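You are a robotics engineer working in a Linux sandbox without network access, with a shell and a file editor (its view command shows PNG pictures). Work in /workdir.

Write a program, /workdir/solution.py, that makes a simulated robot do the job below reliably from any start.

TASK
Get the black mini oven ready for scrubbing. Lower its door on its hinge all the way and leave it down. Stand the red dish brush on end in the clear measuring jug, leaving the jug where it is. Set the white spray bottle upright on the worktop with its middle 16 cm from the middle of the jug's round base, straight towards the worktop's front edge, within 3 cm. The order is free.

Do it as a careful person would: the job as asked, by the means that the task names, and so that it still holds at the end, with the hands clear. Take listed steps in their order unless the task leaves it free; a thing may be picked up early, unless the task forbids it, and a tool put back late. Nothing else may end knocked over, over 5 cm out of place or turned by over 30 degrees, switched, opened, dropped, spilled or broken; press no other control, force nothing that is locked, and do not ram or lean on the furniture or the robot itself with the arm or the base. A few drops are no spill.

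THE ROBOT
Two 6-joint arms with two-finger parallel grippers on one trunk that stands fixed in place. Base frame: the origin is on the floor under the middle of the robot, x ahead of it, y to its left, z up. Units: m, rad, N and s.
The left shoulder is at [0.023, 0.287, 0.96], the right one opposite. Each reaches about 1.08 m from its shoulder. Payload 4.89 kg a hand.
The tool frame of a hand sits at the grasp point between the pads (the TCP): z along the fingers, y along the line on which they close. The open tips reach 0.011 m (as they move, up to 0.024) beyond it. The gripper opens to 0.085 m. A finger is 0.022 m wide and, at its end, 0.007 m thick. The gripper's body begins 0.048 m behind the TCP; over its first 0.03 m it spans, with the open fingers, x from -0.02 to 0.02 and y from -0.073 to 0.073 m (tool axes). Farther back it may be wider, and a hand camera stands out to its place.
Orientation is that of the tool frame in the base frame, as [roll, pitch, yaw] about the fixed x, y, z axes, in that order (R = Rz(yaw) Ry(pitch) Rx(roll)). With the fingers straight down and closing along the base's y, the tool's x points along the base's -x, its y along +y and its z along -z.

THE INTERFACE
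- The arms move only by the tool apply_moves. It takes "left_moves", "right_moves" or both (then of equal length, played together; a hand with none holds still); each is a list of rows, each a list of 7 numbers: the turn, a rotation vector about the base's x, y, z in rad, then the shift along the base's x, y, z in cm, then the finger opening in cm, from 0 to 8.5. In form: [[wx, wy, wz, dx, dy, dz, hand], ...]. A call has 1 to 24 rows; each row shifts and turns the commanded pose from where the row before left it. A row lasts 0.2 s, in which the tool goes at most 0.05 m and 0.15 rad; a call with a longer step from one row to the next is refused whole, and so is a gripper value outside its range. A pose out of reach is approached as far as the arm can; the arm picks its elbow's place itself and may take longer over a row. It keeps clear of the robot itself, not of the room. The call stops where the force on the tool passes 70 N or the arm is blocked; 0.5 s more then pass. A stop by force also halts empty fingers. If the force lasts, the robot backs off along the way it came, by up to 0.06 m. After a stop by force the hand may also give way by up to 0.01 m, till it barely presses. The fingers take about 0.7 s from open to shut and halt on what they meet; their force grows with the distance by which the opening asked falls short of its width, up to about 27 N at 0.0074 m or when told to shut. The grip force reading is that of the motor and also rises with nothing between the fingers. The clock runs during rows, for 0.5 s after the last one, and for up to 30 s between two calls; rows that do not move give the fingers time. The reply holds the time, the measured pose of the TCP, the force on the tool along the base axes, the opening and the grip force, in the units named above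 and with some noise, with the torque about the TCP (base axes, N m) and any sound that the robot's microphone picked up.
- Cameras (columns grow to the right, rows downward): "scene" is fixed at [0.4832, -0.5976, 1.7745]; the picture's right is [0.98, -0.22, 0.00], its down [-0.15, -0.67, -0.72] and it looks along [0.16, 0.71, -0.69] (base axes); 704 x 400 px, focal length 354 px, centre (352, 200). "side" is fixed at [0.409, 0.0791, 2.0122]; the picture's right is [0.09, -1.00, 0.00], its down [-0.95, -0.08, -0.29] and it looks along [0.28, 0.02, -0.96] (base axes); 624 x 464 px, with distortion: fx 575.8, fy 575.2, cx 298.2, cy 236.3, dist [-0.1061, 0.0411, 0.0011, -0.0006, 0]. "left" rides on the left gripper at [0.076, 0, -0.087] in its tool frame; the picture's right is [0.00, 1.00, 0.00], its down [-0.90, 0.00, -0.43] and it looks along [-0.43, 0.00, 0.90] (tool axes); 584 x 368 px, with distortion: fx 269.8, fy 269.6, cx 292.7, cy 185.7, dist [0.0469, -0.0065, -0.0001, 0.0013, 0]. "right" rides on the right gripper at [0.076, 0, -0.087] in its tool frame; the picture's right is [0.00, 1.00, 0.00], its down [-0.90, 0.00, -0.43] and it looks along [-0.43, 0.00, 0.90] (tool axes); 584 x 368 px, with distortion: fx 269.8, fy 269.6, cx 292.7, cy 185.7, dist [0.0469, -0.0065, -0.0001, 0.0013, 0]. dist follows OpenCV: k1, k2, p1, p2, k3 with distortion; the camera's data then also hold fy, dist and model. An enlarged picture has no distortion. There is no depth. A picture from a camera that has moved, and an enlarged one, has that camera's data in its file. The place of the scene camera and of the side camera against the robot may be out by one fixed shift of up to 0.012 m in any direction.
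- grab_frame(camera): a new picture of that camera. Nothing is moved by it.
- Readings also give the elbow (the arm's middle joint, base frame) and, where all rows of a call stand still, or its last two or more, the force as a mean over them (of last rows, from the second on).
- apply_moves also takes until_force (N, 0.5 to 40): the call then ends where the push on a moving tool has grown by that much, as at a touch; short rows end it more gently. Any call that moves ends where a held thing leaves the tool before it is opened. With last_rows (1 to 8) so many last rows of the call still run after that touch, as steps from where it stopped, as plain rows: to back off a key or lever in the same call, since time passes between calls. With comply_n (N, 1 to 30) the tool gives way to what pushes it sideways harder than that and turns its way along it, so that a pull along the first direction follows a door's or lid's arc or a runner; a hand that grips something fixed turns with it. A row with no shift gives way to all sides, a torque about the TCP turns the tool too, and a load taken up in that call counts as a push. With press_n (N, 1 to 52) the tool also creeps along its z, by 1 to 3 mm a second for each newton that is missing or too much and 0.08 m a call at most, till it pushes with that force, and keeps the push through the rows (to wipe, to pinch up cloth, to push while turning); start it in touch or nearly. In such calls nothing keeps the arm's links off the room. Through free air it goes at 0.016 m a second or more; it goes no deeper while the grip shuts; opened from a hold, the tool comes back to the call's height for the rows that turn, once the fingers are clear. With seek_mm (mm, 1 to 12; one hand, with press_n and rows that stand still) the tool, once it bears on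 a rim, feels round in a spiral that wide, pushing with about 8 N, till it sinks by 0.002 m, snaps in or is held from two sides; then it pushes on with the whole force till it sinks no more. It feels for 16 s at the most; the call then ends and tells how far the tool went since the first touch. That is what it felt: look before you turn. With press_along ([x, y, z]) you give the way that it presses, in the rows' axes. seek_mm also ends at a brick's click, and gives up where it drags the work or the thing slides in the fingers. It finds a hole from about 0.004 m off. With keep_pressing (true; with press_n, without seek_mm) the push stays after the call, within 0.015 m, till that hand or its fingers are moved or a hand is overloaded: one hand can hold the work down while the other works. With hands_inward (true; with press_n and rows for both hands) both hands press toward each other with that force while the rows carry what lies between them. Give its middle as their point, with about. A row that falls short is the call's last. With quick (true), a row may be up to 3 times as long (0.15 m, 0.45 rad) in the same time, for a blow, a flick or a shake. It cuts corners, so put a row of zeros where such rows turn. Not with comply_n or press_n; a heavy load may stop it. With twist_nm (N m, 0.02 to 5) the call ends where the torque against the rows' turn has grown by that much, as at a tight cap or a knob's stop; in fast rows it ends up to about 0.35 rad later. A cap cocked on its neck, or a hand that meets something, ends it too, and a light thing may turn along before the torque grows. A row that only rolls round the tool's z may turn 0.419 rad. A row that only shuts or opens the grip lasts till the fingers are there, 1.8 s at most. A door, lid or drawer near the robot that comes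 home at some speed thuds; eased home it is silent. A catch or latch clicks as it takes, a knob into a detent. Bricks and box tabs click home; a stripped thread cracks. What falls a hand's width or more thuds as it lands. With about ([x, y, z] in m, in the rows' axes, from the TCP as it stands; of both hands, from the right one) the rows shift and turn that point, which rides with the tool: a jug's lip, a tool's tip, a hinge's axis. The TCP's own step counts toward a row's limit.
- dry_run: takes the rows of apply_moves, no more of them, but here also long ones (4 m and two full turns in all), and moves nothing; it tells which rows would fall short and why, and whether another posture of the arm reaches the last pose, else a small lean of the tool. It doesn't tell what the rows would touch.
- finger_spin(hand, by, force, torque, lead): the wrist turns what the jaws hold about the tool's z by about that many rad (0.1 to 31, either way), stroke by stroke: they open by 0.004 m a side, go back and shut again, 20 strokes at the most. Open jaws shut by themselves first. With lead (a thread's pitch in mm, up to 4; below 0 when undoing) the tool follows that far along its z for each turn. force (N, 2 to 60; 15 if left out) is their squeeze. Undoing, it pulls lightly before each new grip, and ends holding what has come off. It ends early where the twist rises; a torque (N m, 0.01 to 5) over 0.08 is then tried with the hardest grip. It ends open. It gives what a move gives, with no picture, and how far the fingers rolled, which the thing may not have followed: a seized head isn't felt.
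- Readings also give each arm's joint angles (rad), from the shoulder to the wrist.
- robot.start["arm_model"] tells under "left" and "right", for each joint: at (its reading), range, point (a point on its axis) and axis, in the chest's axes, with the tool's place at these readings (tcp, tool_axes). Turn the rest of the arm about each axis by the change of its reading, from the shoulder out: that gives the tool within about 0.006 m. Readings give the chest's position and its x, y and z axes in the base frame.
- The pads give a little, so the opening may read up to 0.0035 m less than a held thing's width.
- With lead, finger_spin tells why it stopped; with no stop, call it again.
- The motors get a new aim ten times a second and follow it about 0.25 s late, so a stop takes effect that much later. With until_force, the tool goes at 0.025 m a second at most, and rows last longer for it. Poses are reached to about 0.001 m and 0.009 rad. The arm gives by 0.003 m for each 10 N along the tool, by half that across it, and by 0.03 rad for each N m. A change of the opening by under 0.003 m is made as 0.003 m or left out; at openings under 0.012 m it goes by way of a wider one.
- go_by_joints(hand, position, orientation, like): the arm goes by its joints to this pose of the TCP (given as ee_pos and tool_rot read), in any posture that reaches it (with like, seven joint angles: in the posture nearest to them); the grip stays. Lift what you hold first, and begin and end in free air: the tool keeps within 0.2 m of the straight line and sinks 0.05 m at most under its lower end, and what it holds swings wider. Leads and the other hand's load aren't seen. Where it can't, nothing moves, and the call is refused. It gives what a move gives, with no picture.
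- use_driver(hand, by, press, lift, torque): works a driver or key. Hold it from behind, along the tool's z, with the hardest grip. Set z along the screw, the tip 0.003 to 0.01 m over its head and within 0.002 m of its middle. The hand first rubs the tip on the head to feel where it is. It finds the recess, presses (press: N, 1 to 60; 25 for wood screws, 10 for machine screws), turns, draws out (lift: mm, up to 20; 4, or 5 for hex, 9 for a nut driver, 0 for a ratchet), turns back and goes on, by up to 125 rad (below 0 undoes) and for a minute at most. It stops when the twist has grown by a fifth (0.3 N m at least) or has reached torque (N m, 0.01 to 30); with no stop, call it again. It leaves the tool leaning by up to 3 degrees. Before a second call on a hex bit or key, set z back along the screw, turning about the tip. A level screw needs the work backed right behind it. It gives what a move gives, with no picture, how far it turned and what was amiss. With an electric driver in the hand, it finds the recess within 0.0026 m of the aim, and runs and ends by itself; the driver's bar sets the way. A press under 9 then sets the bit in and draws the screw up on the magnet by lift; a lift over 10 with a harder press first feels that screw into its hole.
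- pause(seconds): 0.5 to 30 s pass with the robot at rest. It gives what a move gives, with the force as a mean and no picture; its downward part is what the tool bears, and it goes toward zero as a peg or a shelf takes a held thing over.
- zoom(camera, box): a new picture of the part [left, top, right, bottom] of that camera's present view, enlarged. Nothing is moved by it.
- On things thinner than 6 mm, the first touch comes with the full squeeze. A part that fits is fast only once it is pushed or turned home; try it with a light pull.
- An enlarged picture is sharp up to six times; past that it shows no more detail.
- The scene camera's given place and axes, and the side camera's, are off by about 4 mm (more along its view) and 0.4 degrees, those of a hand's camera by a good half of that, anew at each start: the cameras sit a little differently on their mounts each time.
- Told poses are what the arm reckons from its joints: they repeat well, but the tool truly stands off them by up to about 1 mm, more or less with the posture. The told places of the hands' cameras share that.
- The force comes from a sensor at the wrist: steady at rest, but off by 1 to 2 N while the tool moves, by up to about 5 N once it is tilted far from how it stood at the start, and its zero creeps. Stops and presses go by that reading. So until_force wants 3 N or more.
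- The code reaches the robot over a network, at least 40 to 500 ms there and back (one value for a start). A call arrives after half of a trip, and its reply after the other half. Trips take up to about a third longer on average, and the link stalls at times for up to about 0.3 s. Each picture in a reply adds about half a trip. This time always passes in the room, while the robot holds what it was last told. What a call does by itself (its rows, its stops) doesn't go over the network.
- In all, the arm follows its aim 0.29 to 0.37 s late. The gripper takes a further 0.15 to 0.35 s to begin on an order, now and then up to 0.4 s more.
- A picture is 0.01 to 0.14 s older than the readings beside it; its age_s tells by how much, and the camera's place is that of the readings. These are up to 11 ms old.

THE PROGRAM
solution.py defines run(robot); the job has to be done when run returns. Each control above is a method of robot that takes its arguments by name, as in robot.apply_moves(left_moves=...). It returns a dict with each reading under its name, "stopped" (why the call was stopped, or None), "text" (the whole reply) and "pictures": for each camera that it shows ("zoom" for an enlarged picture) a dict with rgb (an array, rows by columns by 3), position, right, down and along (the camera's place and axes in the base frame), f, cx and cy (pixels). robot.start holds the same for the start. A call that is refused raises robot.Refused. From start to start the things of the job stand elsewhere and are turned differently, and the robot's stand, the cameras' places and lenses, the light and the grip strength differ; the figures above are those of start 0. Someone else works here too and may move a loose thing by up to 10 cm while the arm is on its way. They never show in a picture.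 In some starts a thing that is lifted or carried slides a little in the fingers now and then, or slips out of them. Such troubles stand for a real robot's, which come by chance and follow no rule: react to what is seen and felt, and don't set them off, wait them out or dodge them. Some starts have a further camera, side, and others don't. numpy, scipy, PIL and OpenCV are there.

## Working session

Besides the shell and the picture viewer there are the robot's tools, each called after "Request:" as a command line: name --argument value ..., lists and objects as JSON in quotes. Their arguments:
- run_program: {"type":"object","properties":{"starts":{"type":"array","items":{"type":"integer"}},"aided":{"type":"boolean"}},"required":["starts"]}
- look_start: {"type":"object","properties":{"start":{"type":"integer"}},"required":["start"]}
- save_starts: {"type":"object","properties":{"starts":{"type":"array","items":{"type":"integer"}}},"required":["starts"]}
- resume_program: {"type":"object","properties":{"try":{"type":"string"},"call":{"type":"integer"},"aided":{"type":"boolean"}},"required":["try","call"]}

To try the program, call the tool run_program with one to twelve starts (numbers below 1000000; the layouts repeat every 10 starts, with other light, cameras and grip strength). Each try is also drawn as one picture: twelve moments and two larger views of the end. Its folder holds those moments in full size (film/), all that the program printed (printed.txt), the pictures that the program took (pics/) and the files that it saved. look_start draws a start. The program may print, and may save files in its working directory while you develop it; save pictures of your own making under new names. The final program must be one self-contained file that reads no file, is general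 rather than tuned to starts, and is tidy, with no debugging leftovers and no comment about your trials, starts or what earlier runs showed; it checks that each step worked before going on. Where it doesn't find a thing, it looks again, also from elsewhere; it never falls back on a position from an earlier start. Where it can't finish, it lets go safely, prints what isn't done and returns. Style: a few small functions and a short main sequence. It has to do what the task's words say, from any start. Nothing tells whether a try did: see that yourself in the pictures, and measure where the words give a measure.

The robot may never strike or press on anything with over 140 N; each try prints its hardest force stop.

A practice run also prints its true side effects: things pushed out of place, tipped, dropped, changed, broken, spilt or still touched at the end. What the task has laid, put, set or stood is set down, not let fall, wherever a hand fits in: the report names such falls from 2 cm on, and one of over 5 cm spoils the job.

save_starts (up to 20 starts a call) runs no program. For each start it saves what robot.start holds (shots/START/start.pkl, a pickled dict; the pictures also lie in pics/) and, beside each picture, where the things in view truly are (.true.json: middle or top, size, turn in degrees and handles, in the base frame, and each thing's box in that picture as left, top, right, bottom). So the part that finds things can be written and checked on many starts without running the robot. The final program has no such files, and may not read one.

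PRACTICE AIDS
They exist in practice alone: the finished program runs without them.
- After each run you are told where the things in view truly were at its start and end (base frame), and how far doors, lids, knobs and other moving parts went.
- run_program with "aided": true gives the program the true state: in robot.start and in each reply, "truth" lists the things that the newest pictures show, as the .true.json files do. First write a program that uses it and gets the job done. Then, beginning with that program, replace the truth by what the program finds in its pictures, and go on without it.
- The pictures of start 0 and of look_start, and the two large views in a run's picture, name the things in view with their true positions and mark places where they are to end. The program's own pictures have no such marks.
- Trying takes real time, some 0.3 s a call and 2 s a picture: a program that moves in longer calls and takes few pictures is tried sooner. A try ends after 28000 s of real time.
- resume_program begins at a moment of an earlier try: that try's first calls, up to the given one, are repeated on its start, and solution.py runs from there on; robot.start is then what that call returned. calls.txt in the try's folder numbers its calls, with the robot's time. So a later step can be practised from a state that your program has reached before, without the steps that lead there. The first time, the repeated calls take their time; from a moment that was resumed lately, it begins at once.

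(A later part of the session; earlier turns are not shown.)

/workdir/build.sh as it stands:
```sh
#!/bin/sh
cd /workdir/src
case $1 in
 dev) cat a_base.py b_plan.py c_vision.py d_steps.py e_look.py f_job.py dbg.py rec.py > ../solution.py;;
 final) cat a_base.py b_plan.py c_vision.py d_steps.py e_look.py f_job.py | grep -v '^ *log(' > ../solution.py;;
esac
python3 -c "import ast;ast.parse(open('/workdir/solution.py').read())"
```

```bash
cd /workdir && cat src/c_vision.py
```

```text
# ---------------------------------------------------------------- what the things look like

RED, ORANGE, BLUE, LIGHT = range(4)


def skin(colour, sections, across, count, around, squareness=2.0):
    """Patches (place, outward area, colour) of a tube; a section is its middle and two half widths."""
    sections = np.array(sections, float)
    run = np.r_[0, norm(np.diff(sections, axis=0)).cumsum()]
    rings = np.array([np.interp(np.linspace(0, run[-1], count + 1), run, column) for column in sections.T]).T
    angles = np.linspace(0, 2 * np.pi, around + 1)
    circle = np.array([np.cos(angles), np.sin(angles)]).T
    circle /= (abs(circle) ** squareness).sum(-1, keepdims=True) ** (1 / squareness)
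    mesh = rings[:, None, :3] + (rings[:, None, 3:] * circle) @ np.array(across)
    a, b, c, d = mesh[:-1, :-1], mesh[:-1, 1:], mesh[1:, 1:], mesh[1:, :-1]
    patches = [(a + b + c + d) / 4, np.cross(c - a, d - b) / 2, np.full((count, around, 1), colour)]
    return np.concatenate(patches, -1).reshape(-1, 7)


def edge(start, end, dark, light, count):
    """Probes along a line, at two distances to its right, where it should be dark and light."""
    return np.linspace(*([*point, *unit(np.subtract(end, start)), dark, light] for point in (start, end)), count)


def rod(start, end, dark, light, count):
    return np.vstack([edge(start, end, dark, light, count), edge(end, start, dark, light, count)])


LABEL = skin(BLUE, [(0, 0, z, 0.0525, 0.029) for z in (0.013, 0.098)], (X, Y), 12, 40, 2.6)
COLLAR = skin(ORANGE, [(0, 0, z, r, r) for z, r in ((0.207, 0.017), (0.225, 0.017), (0.226, 0.01), (0.235, 0.01))], (X, Y), 10, 16)
TRIGGER = skin(ORANGE, [(x, 0, z, 0.004, 0.008) for x, z in ((0.041, 0.2), (0.043, 0.222), (0.033, 0.25))], (X, Y), 9, 8, 4)
NOZZLE = skin(ORANGE, [(x, 0, 0.258, r, r) for x, r in ((0.045, 0.009), (0.058, 0.009), (0.059, 0))], (Y, Z), 6, 12, 5)
SKINS = {"brush": skin(RED, BRUSH_SECTIONS, (Y, Z), 44, 11),
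         "bottle": np.vstack([LABEL[LABEL[:, 1] > 0.015], COLLAR, TRIGGER, NOZZLE])}

# Uncoloured parts that hide the skin, a spot that is surely coloured, and the ways of resting, the usual one first.
HIDERS = {"brush": [((0.078, -0.02, -0.02), (0.122, 0.02, 0.002))],
          "bottle": [((-0.041, -0.013, 0.243), (0.044, 0.013, 0.269)), ((-0.041, -0.013, 0.231), (-0.018, 0.013, 0.26)),
                     ((-0.012, -0.012, 0.15), (0.012, 0.012, 0.227))]}
MARKS = {"brush": (RED, np.array([-0.06, 0, -0.009])), "bottle": (ORANGE, np.array([0, 0, 0.216]))}
ATTITUDES = {"brush": [turn(Y, pitch) @ turn(X, roll) for pitch, roll in (
                 (0, 0), (-5, 138), (-5, -138), (-2, 90), (-2, -90), (33, 0), (33, 180), (62, 0), (62, 90), (62, 180), (62, -90))],
             "bottle": [turn(X, roll) for roll in (0, 88, -88, 72, -72, 55, -55)] + [turn(Y, -85)]}

JUG_SIDES = np.vstack([np.linspace([0, 0, 0.01, 0, 0, way, 0.047, 0.054], [0, 0, 0.135, 0, 0, way, 0.056, 0.063], 14)
                       for way in (1, -1)])
JUG_FOOT = np.array([[0.049 * np.cos(a), 0.049 * np.sin(a), 0.002, -np.sin(a), np.cos(a), 0, -0.003, 0.003]
                     for a in np.radians(np.linspace(110, 250, 14))])
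JUG_HANDLE = rod((0.094, 0, 0.05), (0.097, 0, 0.12), 0.003, 0.012, 10)
BAR_OUTLINE = rod(BAR - 0.115 * Y, BAR + 0.115 * Y, 0.011, 0, 14)
DOOR_OUTLINE = np.vstack([edge((0.003, -0.142, 0.99), (0.003, -0.142, 1.165), 0.006, -0.006, 14),
                          edge((0.003, 0.215, 1.165), (0.003, 0.215, 0.99), 0.006, -0.006, 14)])
OVEN_CORNERS = [(0, 0.217, 1.175), (0, 0.217, 0.926), (0, -0.218, 0.926), (0, -0.218, 1.175)]
OVEN_OUTLINE = np.vstack([edge(start, end, -0.005, 0.005, 16) for start, end in zip(OVEN_CORNERS, OVEN_CORNERS[1:])])


# ---------------------------------------------------------------- matching shapes to pictures

def evidence(rgb):
    """Maps of the evidence, from -1 to 1, for each colour (dark pixels tell little), and of log brightness."""
    r, g, b = np.moveaxis(rgb, -1, 0)
    top = rgb.max(-1)
    strengths = [(r - g - 1.5 * (g - b).clip(0)) / 0.24, np.minimum(r - g, 1.5 * (g - b)) / 0.16,
                 (b - g - 0.5 * (g - r).clip(0)) / 0.09]
    colours = (2 * np.array(strengths) / (top + 0.1) - 2).clip(-1, 1)
    colours = np.where(colours < 0, colours * (top / 0.25 - 0.7).clip(0, 1), colours)
    colours[BLUE] = cv2.morphologyEx(colours[BLUE], cv2.MORPH_CLOSE, np.ones((7, 7)))
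    return np.float32([*colours, np.log(rgb.mean(-1) + 0.08)])


class Picture:
    """A hand camera's picture, freed of its colour cast and its distortion."""

    def __init__(self, data, kitchen, blockers):
        lens = np.array([[data["f"], 0, data["cx"]], [0, data.get("fy", data["f"]), data["cy"]], [0, 0, 1]])
        self.eye = np.array(data["position"], float)
        self.matrix = lens @ np.array([data["right"], data["down"], data["along"]])
        self.blockers = blockers
        rgb = cv2.GaussianBlur(np.float32(data["rgb"]), (0, 0), 0.7)
        paleness = rgb.min(-1)
        white = np.median(rgb[paleness >= np.percentile(paleness, 70)], axis=0)
        distortion = np.array(data.get("dist", [0] * 5), float)
        straight = cv2.initUndistortRectifyMap(lens, distortion, None, lens, paleness.shape[::-1], cv2.CV_32F)
        self.maps = evidence(cv2.remap(rgb / white, *straight, cv2.INTER_LINEAR, borderMode=cv2.BORDER_REPLICATE))
        if kitchen is not None:
            self.maps[RED][self.below_worktop(kitchen) & (self.maps[RED] > 0)] = 0

    def below_worktop(self, kitchen):
        """The pixels that look past the worktop's edge, where the cupboard fronts are red too."""
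        rows, columns = np.indices(self.maps.shape[1:])
        rays = np.stack([columns, rows, np.ones_like(rows)], -1) @ np.linalg.inv(self.matrix).T
        drop = (WORKTOP - 0.03 - self.eye[2]) / np.minimum(rays[..., 2:], -1e-6)
        return (self.eye - place(kitchen) + rays * drop) @ kitchen[:3, 0] < FRONT_EDGE + 0.01

    def read(self, kinds, points):
        """The maps' values where these points show, and whether they are in the picture."""
        u, v, depth = np.moveaxis((points - self.eye) @ self.matrix.T, -1, 0)
        columns, rows = ((value / depth.clip(0.01) + 0.5).astype(int) for value in (u, v))
        inside = (depth > 0.01) & (columns > 0) & (columns < self.maps.shape[2]) & (rows > 0) & (rows < self.maps.shape[1])
        return self.maps[kinds, rows * inside, columns * inside] * inside, inside


def refine(score, pose, frame, spread, rounds=7):
    """The best pose near this one. The spread is that of turns (rad) and shifts (m) along a frame's axes."""
    random = np.random.default_rng(0)
    spread = np.array(spread, float)
    middle, scatter = np.zeros(6), np.eye(6)
    best = middle
    for count in (300,) + (70,) * rounds:
        steps = np.vstack([best, middle, random.multivariate_normal(middle, scatter, count)])
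        poses = frame @ shift(steps[:, 3:] * spread[3:]) @ spin(steps[:, :3] * spread[:3]) @ np.linalg.inv(frame) @ pose
        order = (0.004 * (steps[:, spread > 0] ** 2).sum(-1) - score(poses)).argsort()[:10]
        best, middle = steps[order[0]], steps[order[:4]].mean(0)
        scatter = 0.2 * scatter + 0.1 * (steps[order] - middle).T @ (steps[order] - middle)
    return poses[order[0]]


def outline_match(pictures, poses, outline, contrast, limit=np.inf):
    """How well, up to 1, the pictures show an outline in these poses; steps over the limit do not count."""
    points, along = carry(poses, outline[:, :3]), outline[:, 3:6] @ np.swapaxes(poses[..., :3, :3], -1, -2)
    total = 0
    for picture in pictures:
        right = unit(np.cross(points - picture.eye, along))
        (dark, in_dark), (light, in_light) = (picture.read(LIGHT, points + outline[:, [i]] * right) for i in (6, 7))
        step = (light - dark) * (in_dark & in_light & (abs(light - dark) < limit))
        total = total + (step / np.hypot(step, contrast)).mean(-1)
    return total / len(pictures)


def oven_match(pictures, poses):
    return outline_match(pictures, poses, OVEN_OUTLINE, 0.8) + 0.3 * outline_match(pictures, poses, BAR_OUTLINE, 0.8)


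def jug_match(pictures, poses):
    """How well the best three pictures show the jug's faint sides and the near half of its foot at these places."""
    matches = []
    for picture in pictures:
        away = place(poses) - picture.eye
        facing = shift(place(poses)) @ spin(np.arctan2(away[..., 1], away[..., 0])[..., None] * Z)
        matches.append(outline_match([picture], facing, np.vstack([JUG_SIDES, JUG_FOOT]), 0.06, 0.45))
    return np.sort(matches, 0)[-3:].mean(0)


def unhidden(picture, room, name, pose):
    """The patches of a thing that its own parts, the oven, the bottle and the robot leave in sight."""
    patches = SKINS[name]
    points = carry(pose, patches[:, :3])
    towards = unit(picture.eye - points)
    near, far = (chain(points + first * towards, points + last * towards, 0.0, 12) for first, last in ((0.004, 0.05), (0.03, 0.4)))
    balls = picture.blockers
    if name != "bottle" and "bottle" in room.things:
        balls = np.vstack([balls, moved(room.things["bottle"], BOTTLE)])
    offsets = balls[:, :3] - points[:, None]
    ahead = (offsets * towards[:, None]).sum(-1).clip(0, norm(picture.eye - points)[:, None])
    clear = (norm(offsets - ahead[..., None] * towards[:, None]) > balls[:, 3]).all(-1)
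    return patches[clear & (box_gap(near, pose, HIDERS[name]) > 0) & (box_gap(far, room.kitchen, [OVEN_BOX]) > 0)]


def colour_match(views, poses):
    """How much of their colours the patches find in these poses, and how much of the pictures they cover."""
    found = covered = 0
    for picture, patches, weight in views:
        towards = (picture.eye - place(poses))[..., None, :] @ poses[..., :3, :3] - patches[:, :3]
        sizes = weight * (towards * patches[:, 3:6]).sum(-1).clip(0) / norm(towards) ** 3
        values, inside = picture.read(patches[:, 6].astype(int), carry(poses, patches[:, :3]))
        found, covered = found + (sizes * values).sum(-1), covered + (sizes * inside).sum(-1)
    return found, covered + 1e-3


def settled(name, poses):
    """The poses lowered or raised until the thing rests on the worktop."""
    balls = moved(poses, BALLS[name])
    return shift((WORKTOP - (balls[..., 2] - balls[..., 3]).min(-1))[..., None] * Z) @ poses


def fit_thing(pictures, room, name, pose, frame, spread, put=np.asarray):
    """A coloured thing's best pose near a guess, how much of it matches, and how much of it should show."""
    for scale in (1, 0.35):
        views = [(picture, unhidden(picture, room, name, pose), norm(picture.eye - place(frame))) for picture in pictures]
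        size = colour_match(views, pose)[1]
        pose = put(refine(lambda poses: colour_match(views, put(poses))[0] / size, pose, frame, scale * np.array(spread)))
    return (pose, *colour_match(views, pose))


def rests_as_usual(pose):
    return pose[2, 2] > 0.9999


def fit_resting(pictures, room, name, pose):
    """Fit a thing on the worktop; one that rests in the usual way can only shift and turn."""
    sway = 0 if rests_as_usual(pose) else 0.12
    frame = shift(carry(pose, [MARKS[name][1]])[0])
    return fit_thing(pictures, room, name, pose, frame, (sway, sway, 0.1, 0.006, 0.006, 0), lambda poses: settled(name, poses))


def worktop_spots(room, height, step):
    """Points at a height over all of the worktop that the oven and the fruit bowl leave free."""
    xs, ys = grid(np.arange(FRONT_EDGE - 0.05, 0.38, step), np.arange(-1.0, 0.25, step))
    return carry(room.kitchen, np.stack([xs, ys, 0 * xs + height], -1)[(xs < 0) | (abs(ys + 0.48) < 0.26)])


def search_thing(pictures, room, name):
    """Look all over the worktop for a coloured thing, in each way that it can rest. None if it is not seen."""
    colour, mark = MARKS[name]
    views = [(picture, SKINS[name][::7], 1) for picture in pictures]
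    guesses = []
    for attitude in ATTITUDES[name]:
        spots = worktop_spots(room, carry(settled(name, attitude), [mark])[0, 2], 0.008)
        votes = sum(picture.read(colour, spots)[0].clip(0) for picture in pictures)
        spots = spots[np.argsort(-votes)[:min(150, (votes > 0.9).sum() + 1)]]
        for headings in np.arange(0, 360, 6).reshape(2, -1):
            poses = (shift(spots)[:, None] @ turn(Z, headings) @ attitude @ shift(-mark)).reshape(-1, 4, 4)
            found = colour_match(views, poses)[0]
            guesses.append((found.max(), poses[found.argmax()]))
    guesses = guesses[:2] + sorted(guesses[2:], key=lambda guess: -guess[0])[:4]
    fits = [fit_resting(pictures, room, name, pose) for _, pose in guesses]
    pose, found, covered = max(fits, key=lambda fit: fit[1] * (1.06 if rests_as_usual(fit[0]) else 1))
    log("  search", name, place(pose), "yaw", heading_of(pose), "up", pose[2, 2], "share", found / covered, "found", found, np.array([f[1] for f in fits]) / found)
    return pose if found > max(0.3 * covered, 0.003) else None


def search_jug(pictures, room):
    """Look all over the worktop for the jug, preferring its last pose. None if it is not seen."""
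    last = room.things.get("jug", np.eye(4))
    spots = shift(worktop_spots(room, WORKTOP, 0.006))
    rough = spots[(jug_match(pictures, spots) + 0.15 * (norm(place(spots) - place(last)) < 0.012)).argmax()]
    jug = refine(lambda poses: jug_match(pictures, poses), rough, rough, (0, 0, 0, 0.004, 0.004, 0), 3)
    turned = jug @ turn(Z, np.arange(0, 360, 3))
    handles = outline_match(pictures, turned, JUG_HANDLE, 0.06, 0.45) + 0.3 * (apart(last, turned, 0.1) < 0.015)
    log("  search jug", place(jug), heading_of(turned[handles.argmax()]), jug_match(pictures, jug), handles.max())
    return turned[handles.argmax()] if jug_match(pictures, jug) > 0.55 else None


def search_oven(pictures):
    """The kitchen's frame, from the oven's dark front and bright bar. None if it is not seen."""
    xs, ys = grid(np.arange(0.5, 1.0, 0.007), np.arange(-0.1, 0.7, 0.007))
    spots = shift(np.stack([xs, ys, 0 * xs], -1))
    rough = spots[oven_match(pictures, spots).argmax()]
    kitchen = refine(lambda poses: oven_match(pictures, poses), rough, rough, (0, 0, 0.01, 0.008, 0.008, 0))
    log("  search oven", place(kitchen), heading_of(kitchen), oven_match(pictures, kitchen))
    return kitchen if oven_match(pictures, kitchen) > 0.42 else None


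def search_door(pictures, room):
    """The door's angle, from its bar and its edges. None if it is not seen."""
    angles = np.arange(0, 90, 0.5)
    poses = door_pose(room.kitchen, angles)
    matches = sum(outline_match(pictures, poses, outline, 0.8).clip(0) for outline in (DOOR_OUTLINE, BAR_OUTLINE))
    log("  search door", angles[matches.argmax()], matches.max(), matches[abs(angles - angles[matches.argmax()]) > 8].max())
    return angles[matches.argmax()] if matches.max() > 0.35 else None
```

```bash
cd /workdir && ./build.sh dev && wc -l solution.py && ls runs | tail -20 && du -sh runs && df -h /workdir | tail -1
```

```text
1258 solution.py
013_start30
013_start31
014_start32
014_start33
014_start34
014_start35
014_start36
014_start37
014_start38
014_start39
015_start32
015_start34
015_start37
015_start40
015_start45
015_start46
016_start40
016_start43
016_start45
016_start48
1.7G	runs
/dev/vda        252G  3.2G   78G   4% /
```

Request:
run_program --starts '[43,50,51,52,57,59]' --aided true

```text
start 43: the program ran to its end; ended at 223 s after 144 calls; force stops 0; side effects: none; picture: runs/017_start43/film.png
truly, at the start (base frame, m): mini oven door middle [0.827, 0.309, 1.053], turned to -0.0 degrees (shut 0.0, open 88.0); dish brush middle [0.851, -0.103, 0.93], turned 140.0 degrees; jug top [0.93, -0.328, 0.914], turned -90.0 degrees; spray bottle middle [1.024, -0.141, 1.045], turned -90.0 degrees
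truly, at the end (base frame, m): mini oven door middle [0.707, 0.309, 0.948], turned to 82.7 degrees (shut 0.0, open 88.0); dish brush middle [0.905, -0.359, 1.028], turned 21.0 degrees; jug top [0.93, -0.328, 0.914], turned -90.0 degrees; spray bottle middle [0.771, -0.329, 1.045], turned -90.0 degrees; right red kitchen unit worktop top [0.908, 0.272, 0.91], turned -90.0 degrees; spray bottle trigger middle [0.771, -0.292, 1.135], turned to -0.0 degrees (shut 0.0, open 20.0); mini oven temperature dial middle [0.813, 0.088, 1.102], turned to 0.0 degrees (shut 0.0, open 270.0); mini oven timer dial middle [0.813, 0.088, 1.004], turned to 0.0 degrees (shut 0.0, open 270.0); measuring jug middle [0.93, -0.343, 0.982], turned -90.0 degrees
truly, parts that move: mini oven door turns from 0 (shut) to 88 (open) degrees: -0 at the start, -0 to 82.7 on the way, 82.7 at the end; mini oven temperature dial turns from 0 (shut) to 270 (open) degrees: 0 at the start, 0 to 0 on the way, 0 at the end; mini oven timer dial turns from 0 (shut) to 270 (open) degrees: 0 at the start, 0 to 0 on the way, 0 at the end; spray bottle trigger turns from 0 (shut) to 20 (open) degrees: -0 at the start, -0 to -0 on the way, -0 at the end; top right red kitchen unit drawer slides from 0 (shut) to 475 (open) mm: 0 at the start, 0 to 0 on the way, 0 at the end; second right red kitchen unit drawer slides from 0 (shut) to 475 (open) mm: 0 at the start, 0 to 0 on the way, 0 at the end

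start 50: the program ran to its end; ended at 227 s after 143 calls; force stops 0; side effects: none; picture: runs/017_start50/film.png
truly, at the start (base frame, m): mini oven door middle [0.727, 0.309, 1.053], turned to -0.0 degrees (shut 0.0, open 88.0); dish brush middle [0.591, -0.17, 0.93], turned 103.0 degrees; jug top [0.757, -0.135, 0.914], turned -90.0 degrees; spray bottle middle [0.859, -0.048, 1.045], turned -90.0 degrees; mini oven temperature dial middle [0.713, 0.088, 1.102], turned to 0.0 degrees (shut 0.0, open 270.0)
truly, at the end (base frame, m): mini oven door middle [0.607, 0.309, 0.948], turned to 82.7 degrees (shut 0.0, open 88.0); dish brush middle [0.721, -0.153, 1.028], turned 24.0 degrees; jug top [0.757, -0.135, 0.914], turned -90.0 degrees; spray bottle middle [0.595, -0.129, 1.045], turned -100.0 degrees; right red kitchen unit worktop top [0.808, 0.272, 0.91], turned -90.0 degrees; spray bottle trigger middle [0.602, -0.093, 1.135], turned to -0.0 degrees (shut 0.0, open 20.0); mini oven temperature dial middle [0.713, 0.088, 1.102], turned to 0.0 degrees (shut 0.0, open 270.0); mini oven timer dial middle [0.713, 0.088, 1.004], turned to 0.0 degrees (shut 0.0, open 270.0); measuring jug middle [0.757, -0.15, 0.982], turned -90.0 degrees
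truly, parts that move: mini oven door turns from 0 (shut) to 88 (open) degrees: -0 at the start, -0 to 82.7 on the way, 82.7 at the end; mini oven temperature dial turns from 0 (shut) to 270 (open) degrees: 0 at the start, 0 to 0 on the way, 0 at the end; spray bottle trigger turns from 0 (shut) to 20 (open) degrees: -0 at the start, -0 to -0 on the way, -0 at the end; mini oven timer dial turns from 0 (shut) to 270 (open) degrees: 0 at the start, 0 to 0 on the way, 0 at the end; top right red kitchen unit drawer slides from 0 (shut) to 475 (open) mm: 0 at the start, 0 to 0 on the way, 0 at the end; second right red kitchen unit drawer slides from 0 (shut) to 475 (open) mm: 0 at the start, 0 to 0 on the way, 0 at the end; right red kitchen unit cupboard door turns from 0 (shut) to 94 (open) degrees: 0 at the start, 0 to 0 on the way, 0 at the end

start 51: the program ran to its end; ended at 284 s after 149 calls; force stops 0; side effects: none; picture: runs/017_start51/film.png
truly, at the start (base frame, m): mini oven door middle [0.777, 0.309, 1.053], turned to -0.0 degrees (shut 0.0, open 88.0); dish brush middle [0.613, -0.163, 0.93], turned 121.0 degrees; jug top [0.8, -0.198, 0.914], turned -90.0 degrees; spray bottle middle [0.886, -0.047, 1.045], turned -90.0 degrees
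truly, at the end (base frame, m): mini oven door middle [0.657, 0.309, 0.948], turned to 82.7 degrees (shut 0.0, open 88.0); dish brush middle [0.792, -0.238, 1.029], turned 56.0 degrees; jug top [0.8, -0.198, 0.914], turned -90.0 degrees; spray bottle middle [0.64, -0.196, 1.045], turned -90.0 degrees; right red kitchen unit worktop top [0.858, 0.272, 0.91], turned -90.0 degrees; spray bottle trigger middle [0.641, -0.16, 1.135], turned to -0.0 degrees (shut 0.0, open 20.0); mini oven temperature dial middle [0.763, 0.088, 1.102], turned to 0.0 degrees (shut 0.0, open 270.0); measuring jug middle [0.8, -0.213, 0.982], turned -90.0 degrees; mini oven timer dial middle [0.763, 0.088, 1.004], turned to 0.0 degrees (shut 0.0, open 270.0)
truly, parts that move: mini oven door turns from 0 (shut) to 88 (open) degrees: -0 at the start, -0 to 82.7 on the way, 82.7 at the end; mini oven temperature dial turns from 0 (shut) to 270 (open) degrees: 0 at the start, 0 to 0 on the way, 0 at the end; spray bottle trigger turns from 0 (shut) to 20 (open) degrees: -0 at the start, -0 to -0 on the way, -0 at the end; mini oven timer dial turns from 0 (shut) to 270 (open) degrees: 0 at the start, 0 to 0 on the way, 0 at the end; top right red kitchen unit drawer slides from 0 (shut) to 475 (open) mm: 0 at the start, 0 to 0 on the way, 0 at the end; second right red kitchen unit drawer slides from 0 (shut) to 475 (open) mm: 0 at the start, 0 to 0 on the way, 0 at the end; right red kitchen unit cupboard door turns from 0 (shut) to 94 (open) degrees: 0 at the start, 0 to 0 on the way, 0 at the end

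start 52: the program ran to its end; ended at 221 s after 149 calls; force stops 0; side effects: none; picture: runs/017_start52/film.png
truly, at the start (base frame, m): mini oven door middle [0.777, 0.309, 1.053], turned to -0.0 degrees (shut 0.0, open 88.0); dish brush middle [0.63, -0.013, 0.93], turned 36.0 degrees; jug top [0.884, -0.217, 0.914], turned -90.0 degrees; spray bottle middle [0.945, -0.037, 1.045], turned -90.0 degrees
truly, at the end (base frame, m): mini oven door middle [0.657, 0.309, 0.948], turned to 82.7 degrees (shut 0.0, open 88.0); dish brush middle [0.86, -0.245, 1.027], turned 62.0 degrees; jug top [0.884, -0.217, 0.914], turned -90.0 degrees; spray bottle middle [0.72, -0.213, 1.045], turned -95.0 degrees; right red kitchen unit worktop top [0.858, 0.272, 0.91], turned -90.0 degrees; spray bottle trigger middle [0.723, -0.176, 1.135], turned to -0.0 degrees (shut 0.0, open 20.0); mini oven temperature dial middle [0.763, 0.088, 1.102], turned to 0.0 degrees (shut 0.0, open 270.0); mini oven timer dial middle [0.763, 0.088, 1.004], turned to 0.0 degrees (shut 0.0, open 270.0)
truly, parts that move: mini oven door turns from 0 (shut) to 88 (open) degrees: -0 at the start, -0 to 82.7 on the way, 82.7 at the end; mini oven temperature dial turns from 0 (shut) to 270 (open) degrees: 0 at the start, 0 to 0 on the way, 0 at the end; mini oven timer dial turns from 0 (shut) to 270 (open) degrees: 0 at the start, 0 to 0 on the way, 0 at the end; spray bottle trigger turns from 0 (shut) to 20 (open) degrees: -0 at the start, -0 to -0 on the way, -0 at the end; top right red kitchen unit drawer slides from 0 (shut) to 475 (open) mm: 0 at the start, 0 to 0 on the way, 0 at the end; right red kitchen unit cupboard door turns from 0 (shut) to 94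 (open) degrees: 0 at the start, 0 to 0 on the way, 0 at the end

start 57: the program ran to its end; ended at 644 s after 457 calls; force stops 0; side effects: none; picture: runs/017_start57/film.png
truly, at the start (base frame, m): mini oven door middle [0.777, 0.359, 1.053], turned to -0.0 degrees (shut 0.0, open 88.0); dish brush middle [0.722, -0.176, 0.93], turned -117.0 degrees; jug top [0.934, -0.178, 0.914], turned -90.0 degrees; spray bottle middle [0.97, 0.018, 1.045], turned -90.0 degrees
truly, at the end (base frame, m): mini oven door middle [0.657, 0.359, 0.948], turned to 82.7 degrees (shut 0.0, open 88.0); dish brush middle [0.923, -0.194, 1.023], turned -16.0 degrees; jug top [0.953, -0.194, 0.914], turned -119.0 degrees; spray bottle middle [0.791, -0.19, 1.045], turned -90.0 degrees; right red kitchen unit worktop top [0.858, 0.322, 0.91], turned -90.0 degrees; spray bottle trigger middle [0.791, -0.154, 1.135], turned to -0.0 degrees (shut 0.0, open 20.0); mini oven temperature dial middle [0.763, 0.138, 1.102], turned to 0.0 degrees (shut 0.0, open 270.0); mini oven timer dial middle [0.763, 0.138, 1.004], turned to 0.0 degrees (shut 0.0, open 270.0)
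truly, parts that move: mini oven door turns from 0 (shut) to 88 (open) degrees: -0 at the start, -0 to 82.7 on the way, 82.7 at the end; mini oven temperature dial turns from 0 (shut) to 270 (open) degrees: 0 at the start, 0 to 0 on the way, 0 at the end; mini oven timer dial turns from 0 (shut) to 270 (open) degrees: 0 at the start, 0 to 0 on the way, 0 at the end; spray bottle trigger turns from 0 (shut) to 20 (open) degrees: -0 at the start, -0 to -0 on the way, -0 at the end; top right red kitchen unit drawer slides from 0 (shut) to 475 (open) mm: 0 at the start, 0 to 0 on the way, 0 at the end; second right red kitchen unit drawer slides from 0 (shut) to 475 (open) mm: 0 at the start, 0 to 0 on the way, 0 at the end; right red kitchen unit cupboard door turns from 0 (shut) to 94 (open) degrees: 0 at the start, 0 to 0 on the way, 0 at the end
stand_brush: the brush slipped out
stand_brush: there is no clear way for the right arm
set_down: there is no clear way for the right arm
stand_brush: the brush slipped out
stand_brush: there is no clear way for the right arm
set_down: there is no clear way for the right arm
stand_brush: there is no clear way for the right arm
not done: the brush does not stand in the jug

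start 59: the program ran to its end; ended at 804 s after 505 calls; force stops 0; side effects: none; picture: runs/017_start59/film.png
truly, at the start (base frame, m): mini oven door middle [0.827, 0.259, 1.053], turned to -0.0 degrees (shut 0.0, open 88.0); dish brush middle [0.729, -0.039, 0.93], turned 65.0 degrees; jug top [0.968, -0.313, 0.914], turned -90.0 degrees; spray bottle middle [1.027, -0.122, 1.045], turned -90.0 degrees
truly, at the end (base frame, m): mini oven door middle [0.707, 0.259, 0.948], turned to 82.7 degrees (shut 0.0, open 88.0); dish brush middle [0.939, -0.34, 1.028], turned 47.0 degrees; jug top [0.968, -0.313, 0.914], turned -90.0 degrees; spray bottle middle [0.85, -0.193, 1.045], turned -89.0 degrees; right red kitchen unit worktop top [0.908, 0.223, 0.91], turned -90.0 degrees; spray bottle trigger middle [0.849, -0.156, 1.135], turned to -0.0 degrees (shut 0.0, open 20.0); mini oven temperature dial middle [0.813, 0.039, 1.102], turned to 0.0 degrees (shut 0.0, open 270.0); mini oven timer dial middle [0.813, 0.039, 1.004], turned to 0.0 degrees (shut 0.0, open 270.0)
truly, parts that move: mini oven door turns from 0 (shut) to 88 (open) degrees: -0 at the start, -0 to 82.7 on the way, 82.7 at the end; mini oven temperature dial turns from 0 (shut) to 270 (open) degrees: 0 at the start, 0 to 0 on the way, 0 at the end; mini oven timer dial turns from 0 (shut) to 270 (open) degrees: 0 at the start, 0 to 0 on the way, 0 at the end; spray bottle trigger turns from 0 (shut) to 20 (open) degrees: -0 at the start, -0 to -0 on the way, -0 at the end; top right red kitchen unit drawer slides from 0 (shut) to 475 (open) mm: 0 at the start, 0 to 0 on the way, 0 at the end
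place_bottle: there is no clear way for the right arm
set_down: there is no clear way for the right arm
place_bottle: there is no clear way for the right arm
set_down: there is no clear way for the right arm
place_bottle: there is no clear way for the right arm
set_down: there is no clear way for the right arm
place_bottle: there is no clear way for the right arm
set_down: there is no clear way for the right arm
place_bottle: there is no clear way for the right arm
set_down: there is no clear way for the right arm
place_bottle: there is no clear way for the right arm
set_down: there is no clear way for the right arm
place_bottle: there is no clear way for the right arm
set_down: there is no clear way for the right arm
place_bottle: there is no clear way for the right arm
set_down: there is no clear way for the right arm
place_bottle: there is no clear way for the right arm
set_down: there is no clear way for the right arm
place_bottle: there is no clear way for the right arm
set_down: there is no clear way for the right arm
not done: the bottle does not stand in its place
```

```bash
cd /workdir && grep -v "^move\|  still\|^post" runs/017_start59/log.txt | cut -c1-330 | grep -v "truth" | sed -n 1,90p
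```

```text
  search oven [0.822 0.219 0.   ] -0.2511 0.8515
  search oven [0.821 0.218 0.   ] -0.2666 0.8747
  search bottle [ 1.022 -0.123  0.91 ] yaw 90.6934 up 1.0 share 0.8504 found 0.0255 [ 1.     0.507  0.546  0.086  0.023 -0.013]
  search brush [ 0.726 -0.04   0.93 ] yaw 64.7661 up 1.0 share 0.7779 found 0.0205 [1.    0.628 0.794 0.769 0.754 0.78 ]
  search jug [ 0.964 -0.311  0.91 ] -84.0 0.8009 0.4628
DUE ['stand_brush', 'place_bottle', 'lower_door']
brush grip right -0.047 10.0 0.0 0.0 0.0467 0.0148 0.0129
  near brush 0.7829 0.0274 [ 0.732 -0.038  0.93 ] 64.5713 change 0.0063
  near brush 0.8188 0.0309 [ 0.733 -0.036  0.93 ] 64.6872 change 0.0022
  held brush False share 0.8889 0.9128 at [ 0.733 -0.04   0.962] 2.0672
  jug still 0.6258
insertion 16 0.0149
route right gap 0.012 cost 1.713 [ 0.712 -0.081  0.976  0.71  -0.092  0.976  0.881 -0.276  1.252  0.945 -0.333  1.255]
  held brush False share 0.8918 0.9137 at [ 0.707 -0.046  0.959] 5.7182
  held brush False share 0.8548 0.8674 at [ 0.745 -0.097  1.018] 23.1116
  held brush False share 0.766 0.8465 at [ 0.774 -0.142  1.091] 44.0975
  held brush False share 0.7785 0.8406 at [ 0.82  -0.2    1.143] 69.4361
  held brush False share 0.8303 0.8633 at [ 0.879 -0.256  1.201] 89.1303
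  held brush False share 0.8463 0.8798 at [ 0.95  -0.325  1.207] 97.859
  jug still 0.8665
insertion 16 0.0149
floor [-0.001 -0.    -0.004]
route right gap 0.0139 cost 0.6775 [ 0.878 -0.353  1.085  0.839 -0.321  1.119  0.723 -0.198  1.226  0.623 -0.132  1.303]
  search bottle [ 1.022 -0.123  0.91 ] yaw 92.5579 up 1.0 share 0.827 found 0.025 [ 1.     0.398  0.543  0.09  -0.009 -0.006]
  search brush [ 0.935 -0.338  1.025] yaw 47.1419 up -0.3511 share 0.6673 found 0.009 [-0.404 -0.315  1.     0.989  0.784 -0.304]
  search jug [ 0.964 -0.311  0.91 ] -78.0 0.8141 0.7389
DUE ['place_bottle', 'lower_door']
bottle grip 320.0 20.0 180.0 0.0294 0.0056
route right gap 0.0312 cost 0.8664 [ 0.616 -0.377  1.308  0.641 -0.371  1.298  0.839 -0.259  1.193  0.967 -0.195  1.138]
  search brush [ 0.963 -0.379  1.026] yaw 6.7523 up -0.1628 share 0.483 found 0.0022 [0.114 0.524 0.845 0.864 1.    0.73 ]
  near bottle 0.6141 0.0174 [ 1.032 -0.119  0.91 ] 91.3393 change 0.0116
  near bottle 0.5485 0.0165 [ 1.031 -0.12   0.91 ] 90.7676 change 0.0013
  held bottle False share 0.6408 0.6548 at [ 1.025 -0.128  0.923] 3.7983
  jug still 0.7497
set down [ 0.804 -0.31   0.91 ] 90.6928 0.04
route right gap 0.0328 cost 0.3482 [ 1.027 -0.125  1.124  0.907 -0.125  1.124  0.8   -0.275  1.125  0.8   -0.315  1.125]
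  held bottle False share 0.5871 0.6774 at [ 0.899 -0.121  0.927] 3.2168
  held bottle True share 0.5331 0.6244 at [ 0.845 -0.196  0.929] 3.6452
  jug still 0.1691
  search jug [ 0.863 -0.198  0.91 ] 108.0 0.6328 0.6766
set down [ 0.703 -0.197  0.91 ] 94.7407 0.04
route right gap -0.0124 cost 3.3456 [ 0.854 -0.2    1.125  0.732 -0.194  1.128  0.702 -0.199  1.127  0.7   -0.201  1.124]
TROUBLE there is no clear way for the right arm
  held bottle False share 0.6545 0.6592 at [ 0.844 -0.195  0.93 ] 3.3109
  jug still 0.6123
set down [0.681 0.019 0.91 ] 89.7334 0.0727
route right gap -0.0104 cost 3.4368 [ 0.854 -0.2    1.125  0.686 -0.191  1.124  0.692  0.012  1.129  0.678  0.016  1.124]
TROUBLE there is no clear way for the right arm
route right gap 0.02 cost 0.9178 [ 0.809 -0.254  1.107  0.791 -0.286  1.178  0.634 -0.137  1.312  0.623 -0.132  1.303]
  search bottle [ 0.848 -0.201  0.91 ] yaw 90.556 up 1.0 share 0.8387 found 0.0266 [1.    0.185 0.376 0.233 0.013 0.007]
  search brush [ 0.936 -0.339  1.025] yaw 46.3359 up -0.357 share 0.614 found 0.0075 [-0.257 -0.272  1.     0.98  -0.167  0.759]
  search jug [ 0.967 -0.312  0.91 ] -78.0 0.5199 0.4656
  search jug [ 0.968 -0.311  0.91 ] -81.0 0.7174 0.373
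DUE ['place_bottle', 'lower_door']
bottle grip 325.0 20.0 0.0 0.0669 0.0077
  near bottle 0.7142 0.0184 [ 0.848 -0.201  0.91 ] 88.3982 change 0.0025
  near bottle 0.7292 0.0183 [ 0.849 -0.201  0.91 ] 83.3407 change 0.0055
  held bottle False share 0.7473 0.8247 at [ 0.849 -0.202  0.924] 0.5823
  jug still 0.2073
  search jug [ 0.86  -0.199  0.91 ] 108.0 0.5961 0.6739
set down [ 0.7   -0.198  0.91 ] 83.3794 0.04
route right gap -0.0128 cost 3.4221 [ 0.844 -0.207  1.125  0.701 -0.207  1.124  0.683 -0.193  1.128  0.694 -0.204  1.126]
TROUBLE there is no clear way for the right arm
  held bottle False share 0.7632 0.7995 at [ 0.848 -0.199  0.924] 0.2965
  jug still 0.5596
  search jug [ 0.858 -0.2    0.91 ] 105.0 0.582 0.9031
set down [0.681 0.019 0.91 ] 89.7334 0.0721
route right gap -0.0114 cost 3.6469 [ 0.844 -0.207  1.125  0.844 -0.207  1.125  0.676 -0.187  1.126  0.676  0.013  1.126]
TROUBLE there is no clear way for the right arm
route right gap 0.0213 cost 0.6586 [ 0.798 -0.259  1.108  0.749 -0.313  1.134  0.686 -0.218  1.283  0.623 -0.132  1.303]
  search bottle [ 0.849 -0.201  0.91 ] yaw 90.2786 up 1.0 share 0.8331 found 0.0267 [1.    0.192 0.359 0.191 0.027 0.011]
  search brush [ 0.936 -0.338  1.025] yaw 45.1522 up -0.3635 share 0.6147 found 0.0073 [-0.272 -0.264  1.     0.959 -0.083 -0.118]
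  search jug [ 0.968 -0.313  0.91 ] -81.0 0.5324 0.4851
  search jug [ 0.968 -0.311  0.91 ] -102.0 0.7075 0.3978
DUE ['place_bottle', 'lower_door']
bottle grip 325.0 20.0 0.0 0.0652 0.0077
  near bottle 0.7018 0.0184 [ 0.848 -0.2    0.91 ] 89.6063 change 0.0018
  near bottle 0.7326 0.0183 [ 0.848 -0.199  0.91 ] 88.9704 change 0.0015
  held bottle False share 0.8238 0.8293 at [ 0.846 -0.2    0.925] 0.9088
  jug still 0.2878
  search jug [ 0.857 -0.197  0.91 ] 108.0 0.5795 0.6748
set down [ 0.697 -0.197  0.91 ] 88.9138 0.04
route right gap -0.0146 cost 3.6252 [ 0.845 -0.204  1.125  0.722 -0.203  1.123  0.695 -0.195  1.125  0.694 -0.202  1.126]
TROUBLE there is no clear way for the right arm
  held bottle False share 0.8181 0.8217 at [ 0.848 -0.201  0.925] 0.8606
  jug still 0.5566
  search jug [ 0.859 -0.199  0.91 ] 108.0 0.5938 1.0052
set down [0.681 0.019 0.91 ] 89.7334 0.0713
route right gap -0.0127 cost 3.7646 [ 0.845 -0.204  1.125  0.845 -0.204  1.125  0.677 -0.187  1.126  0.677  0.013  1.126]
TROUBLE there is no clear way for the right arm
```

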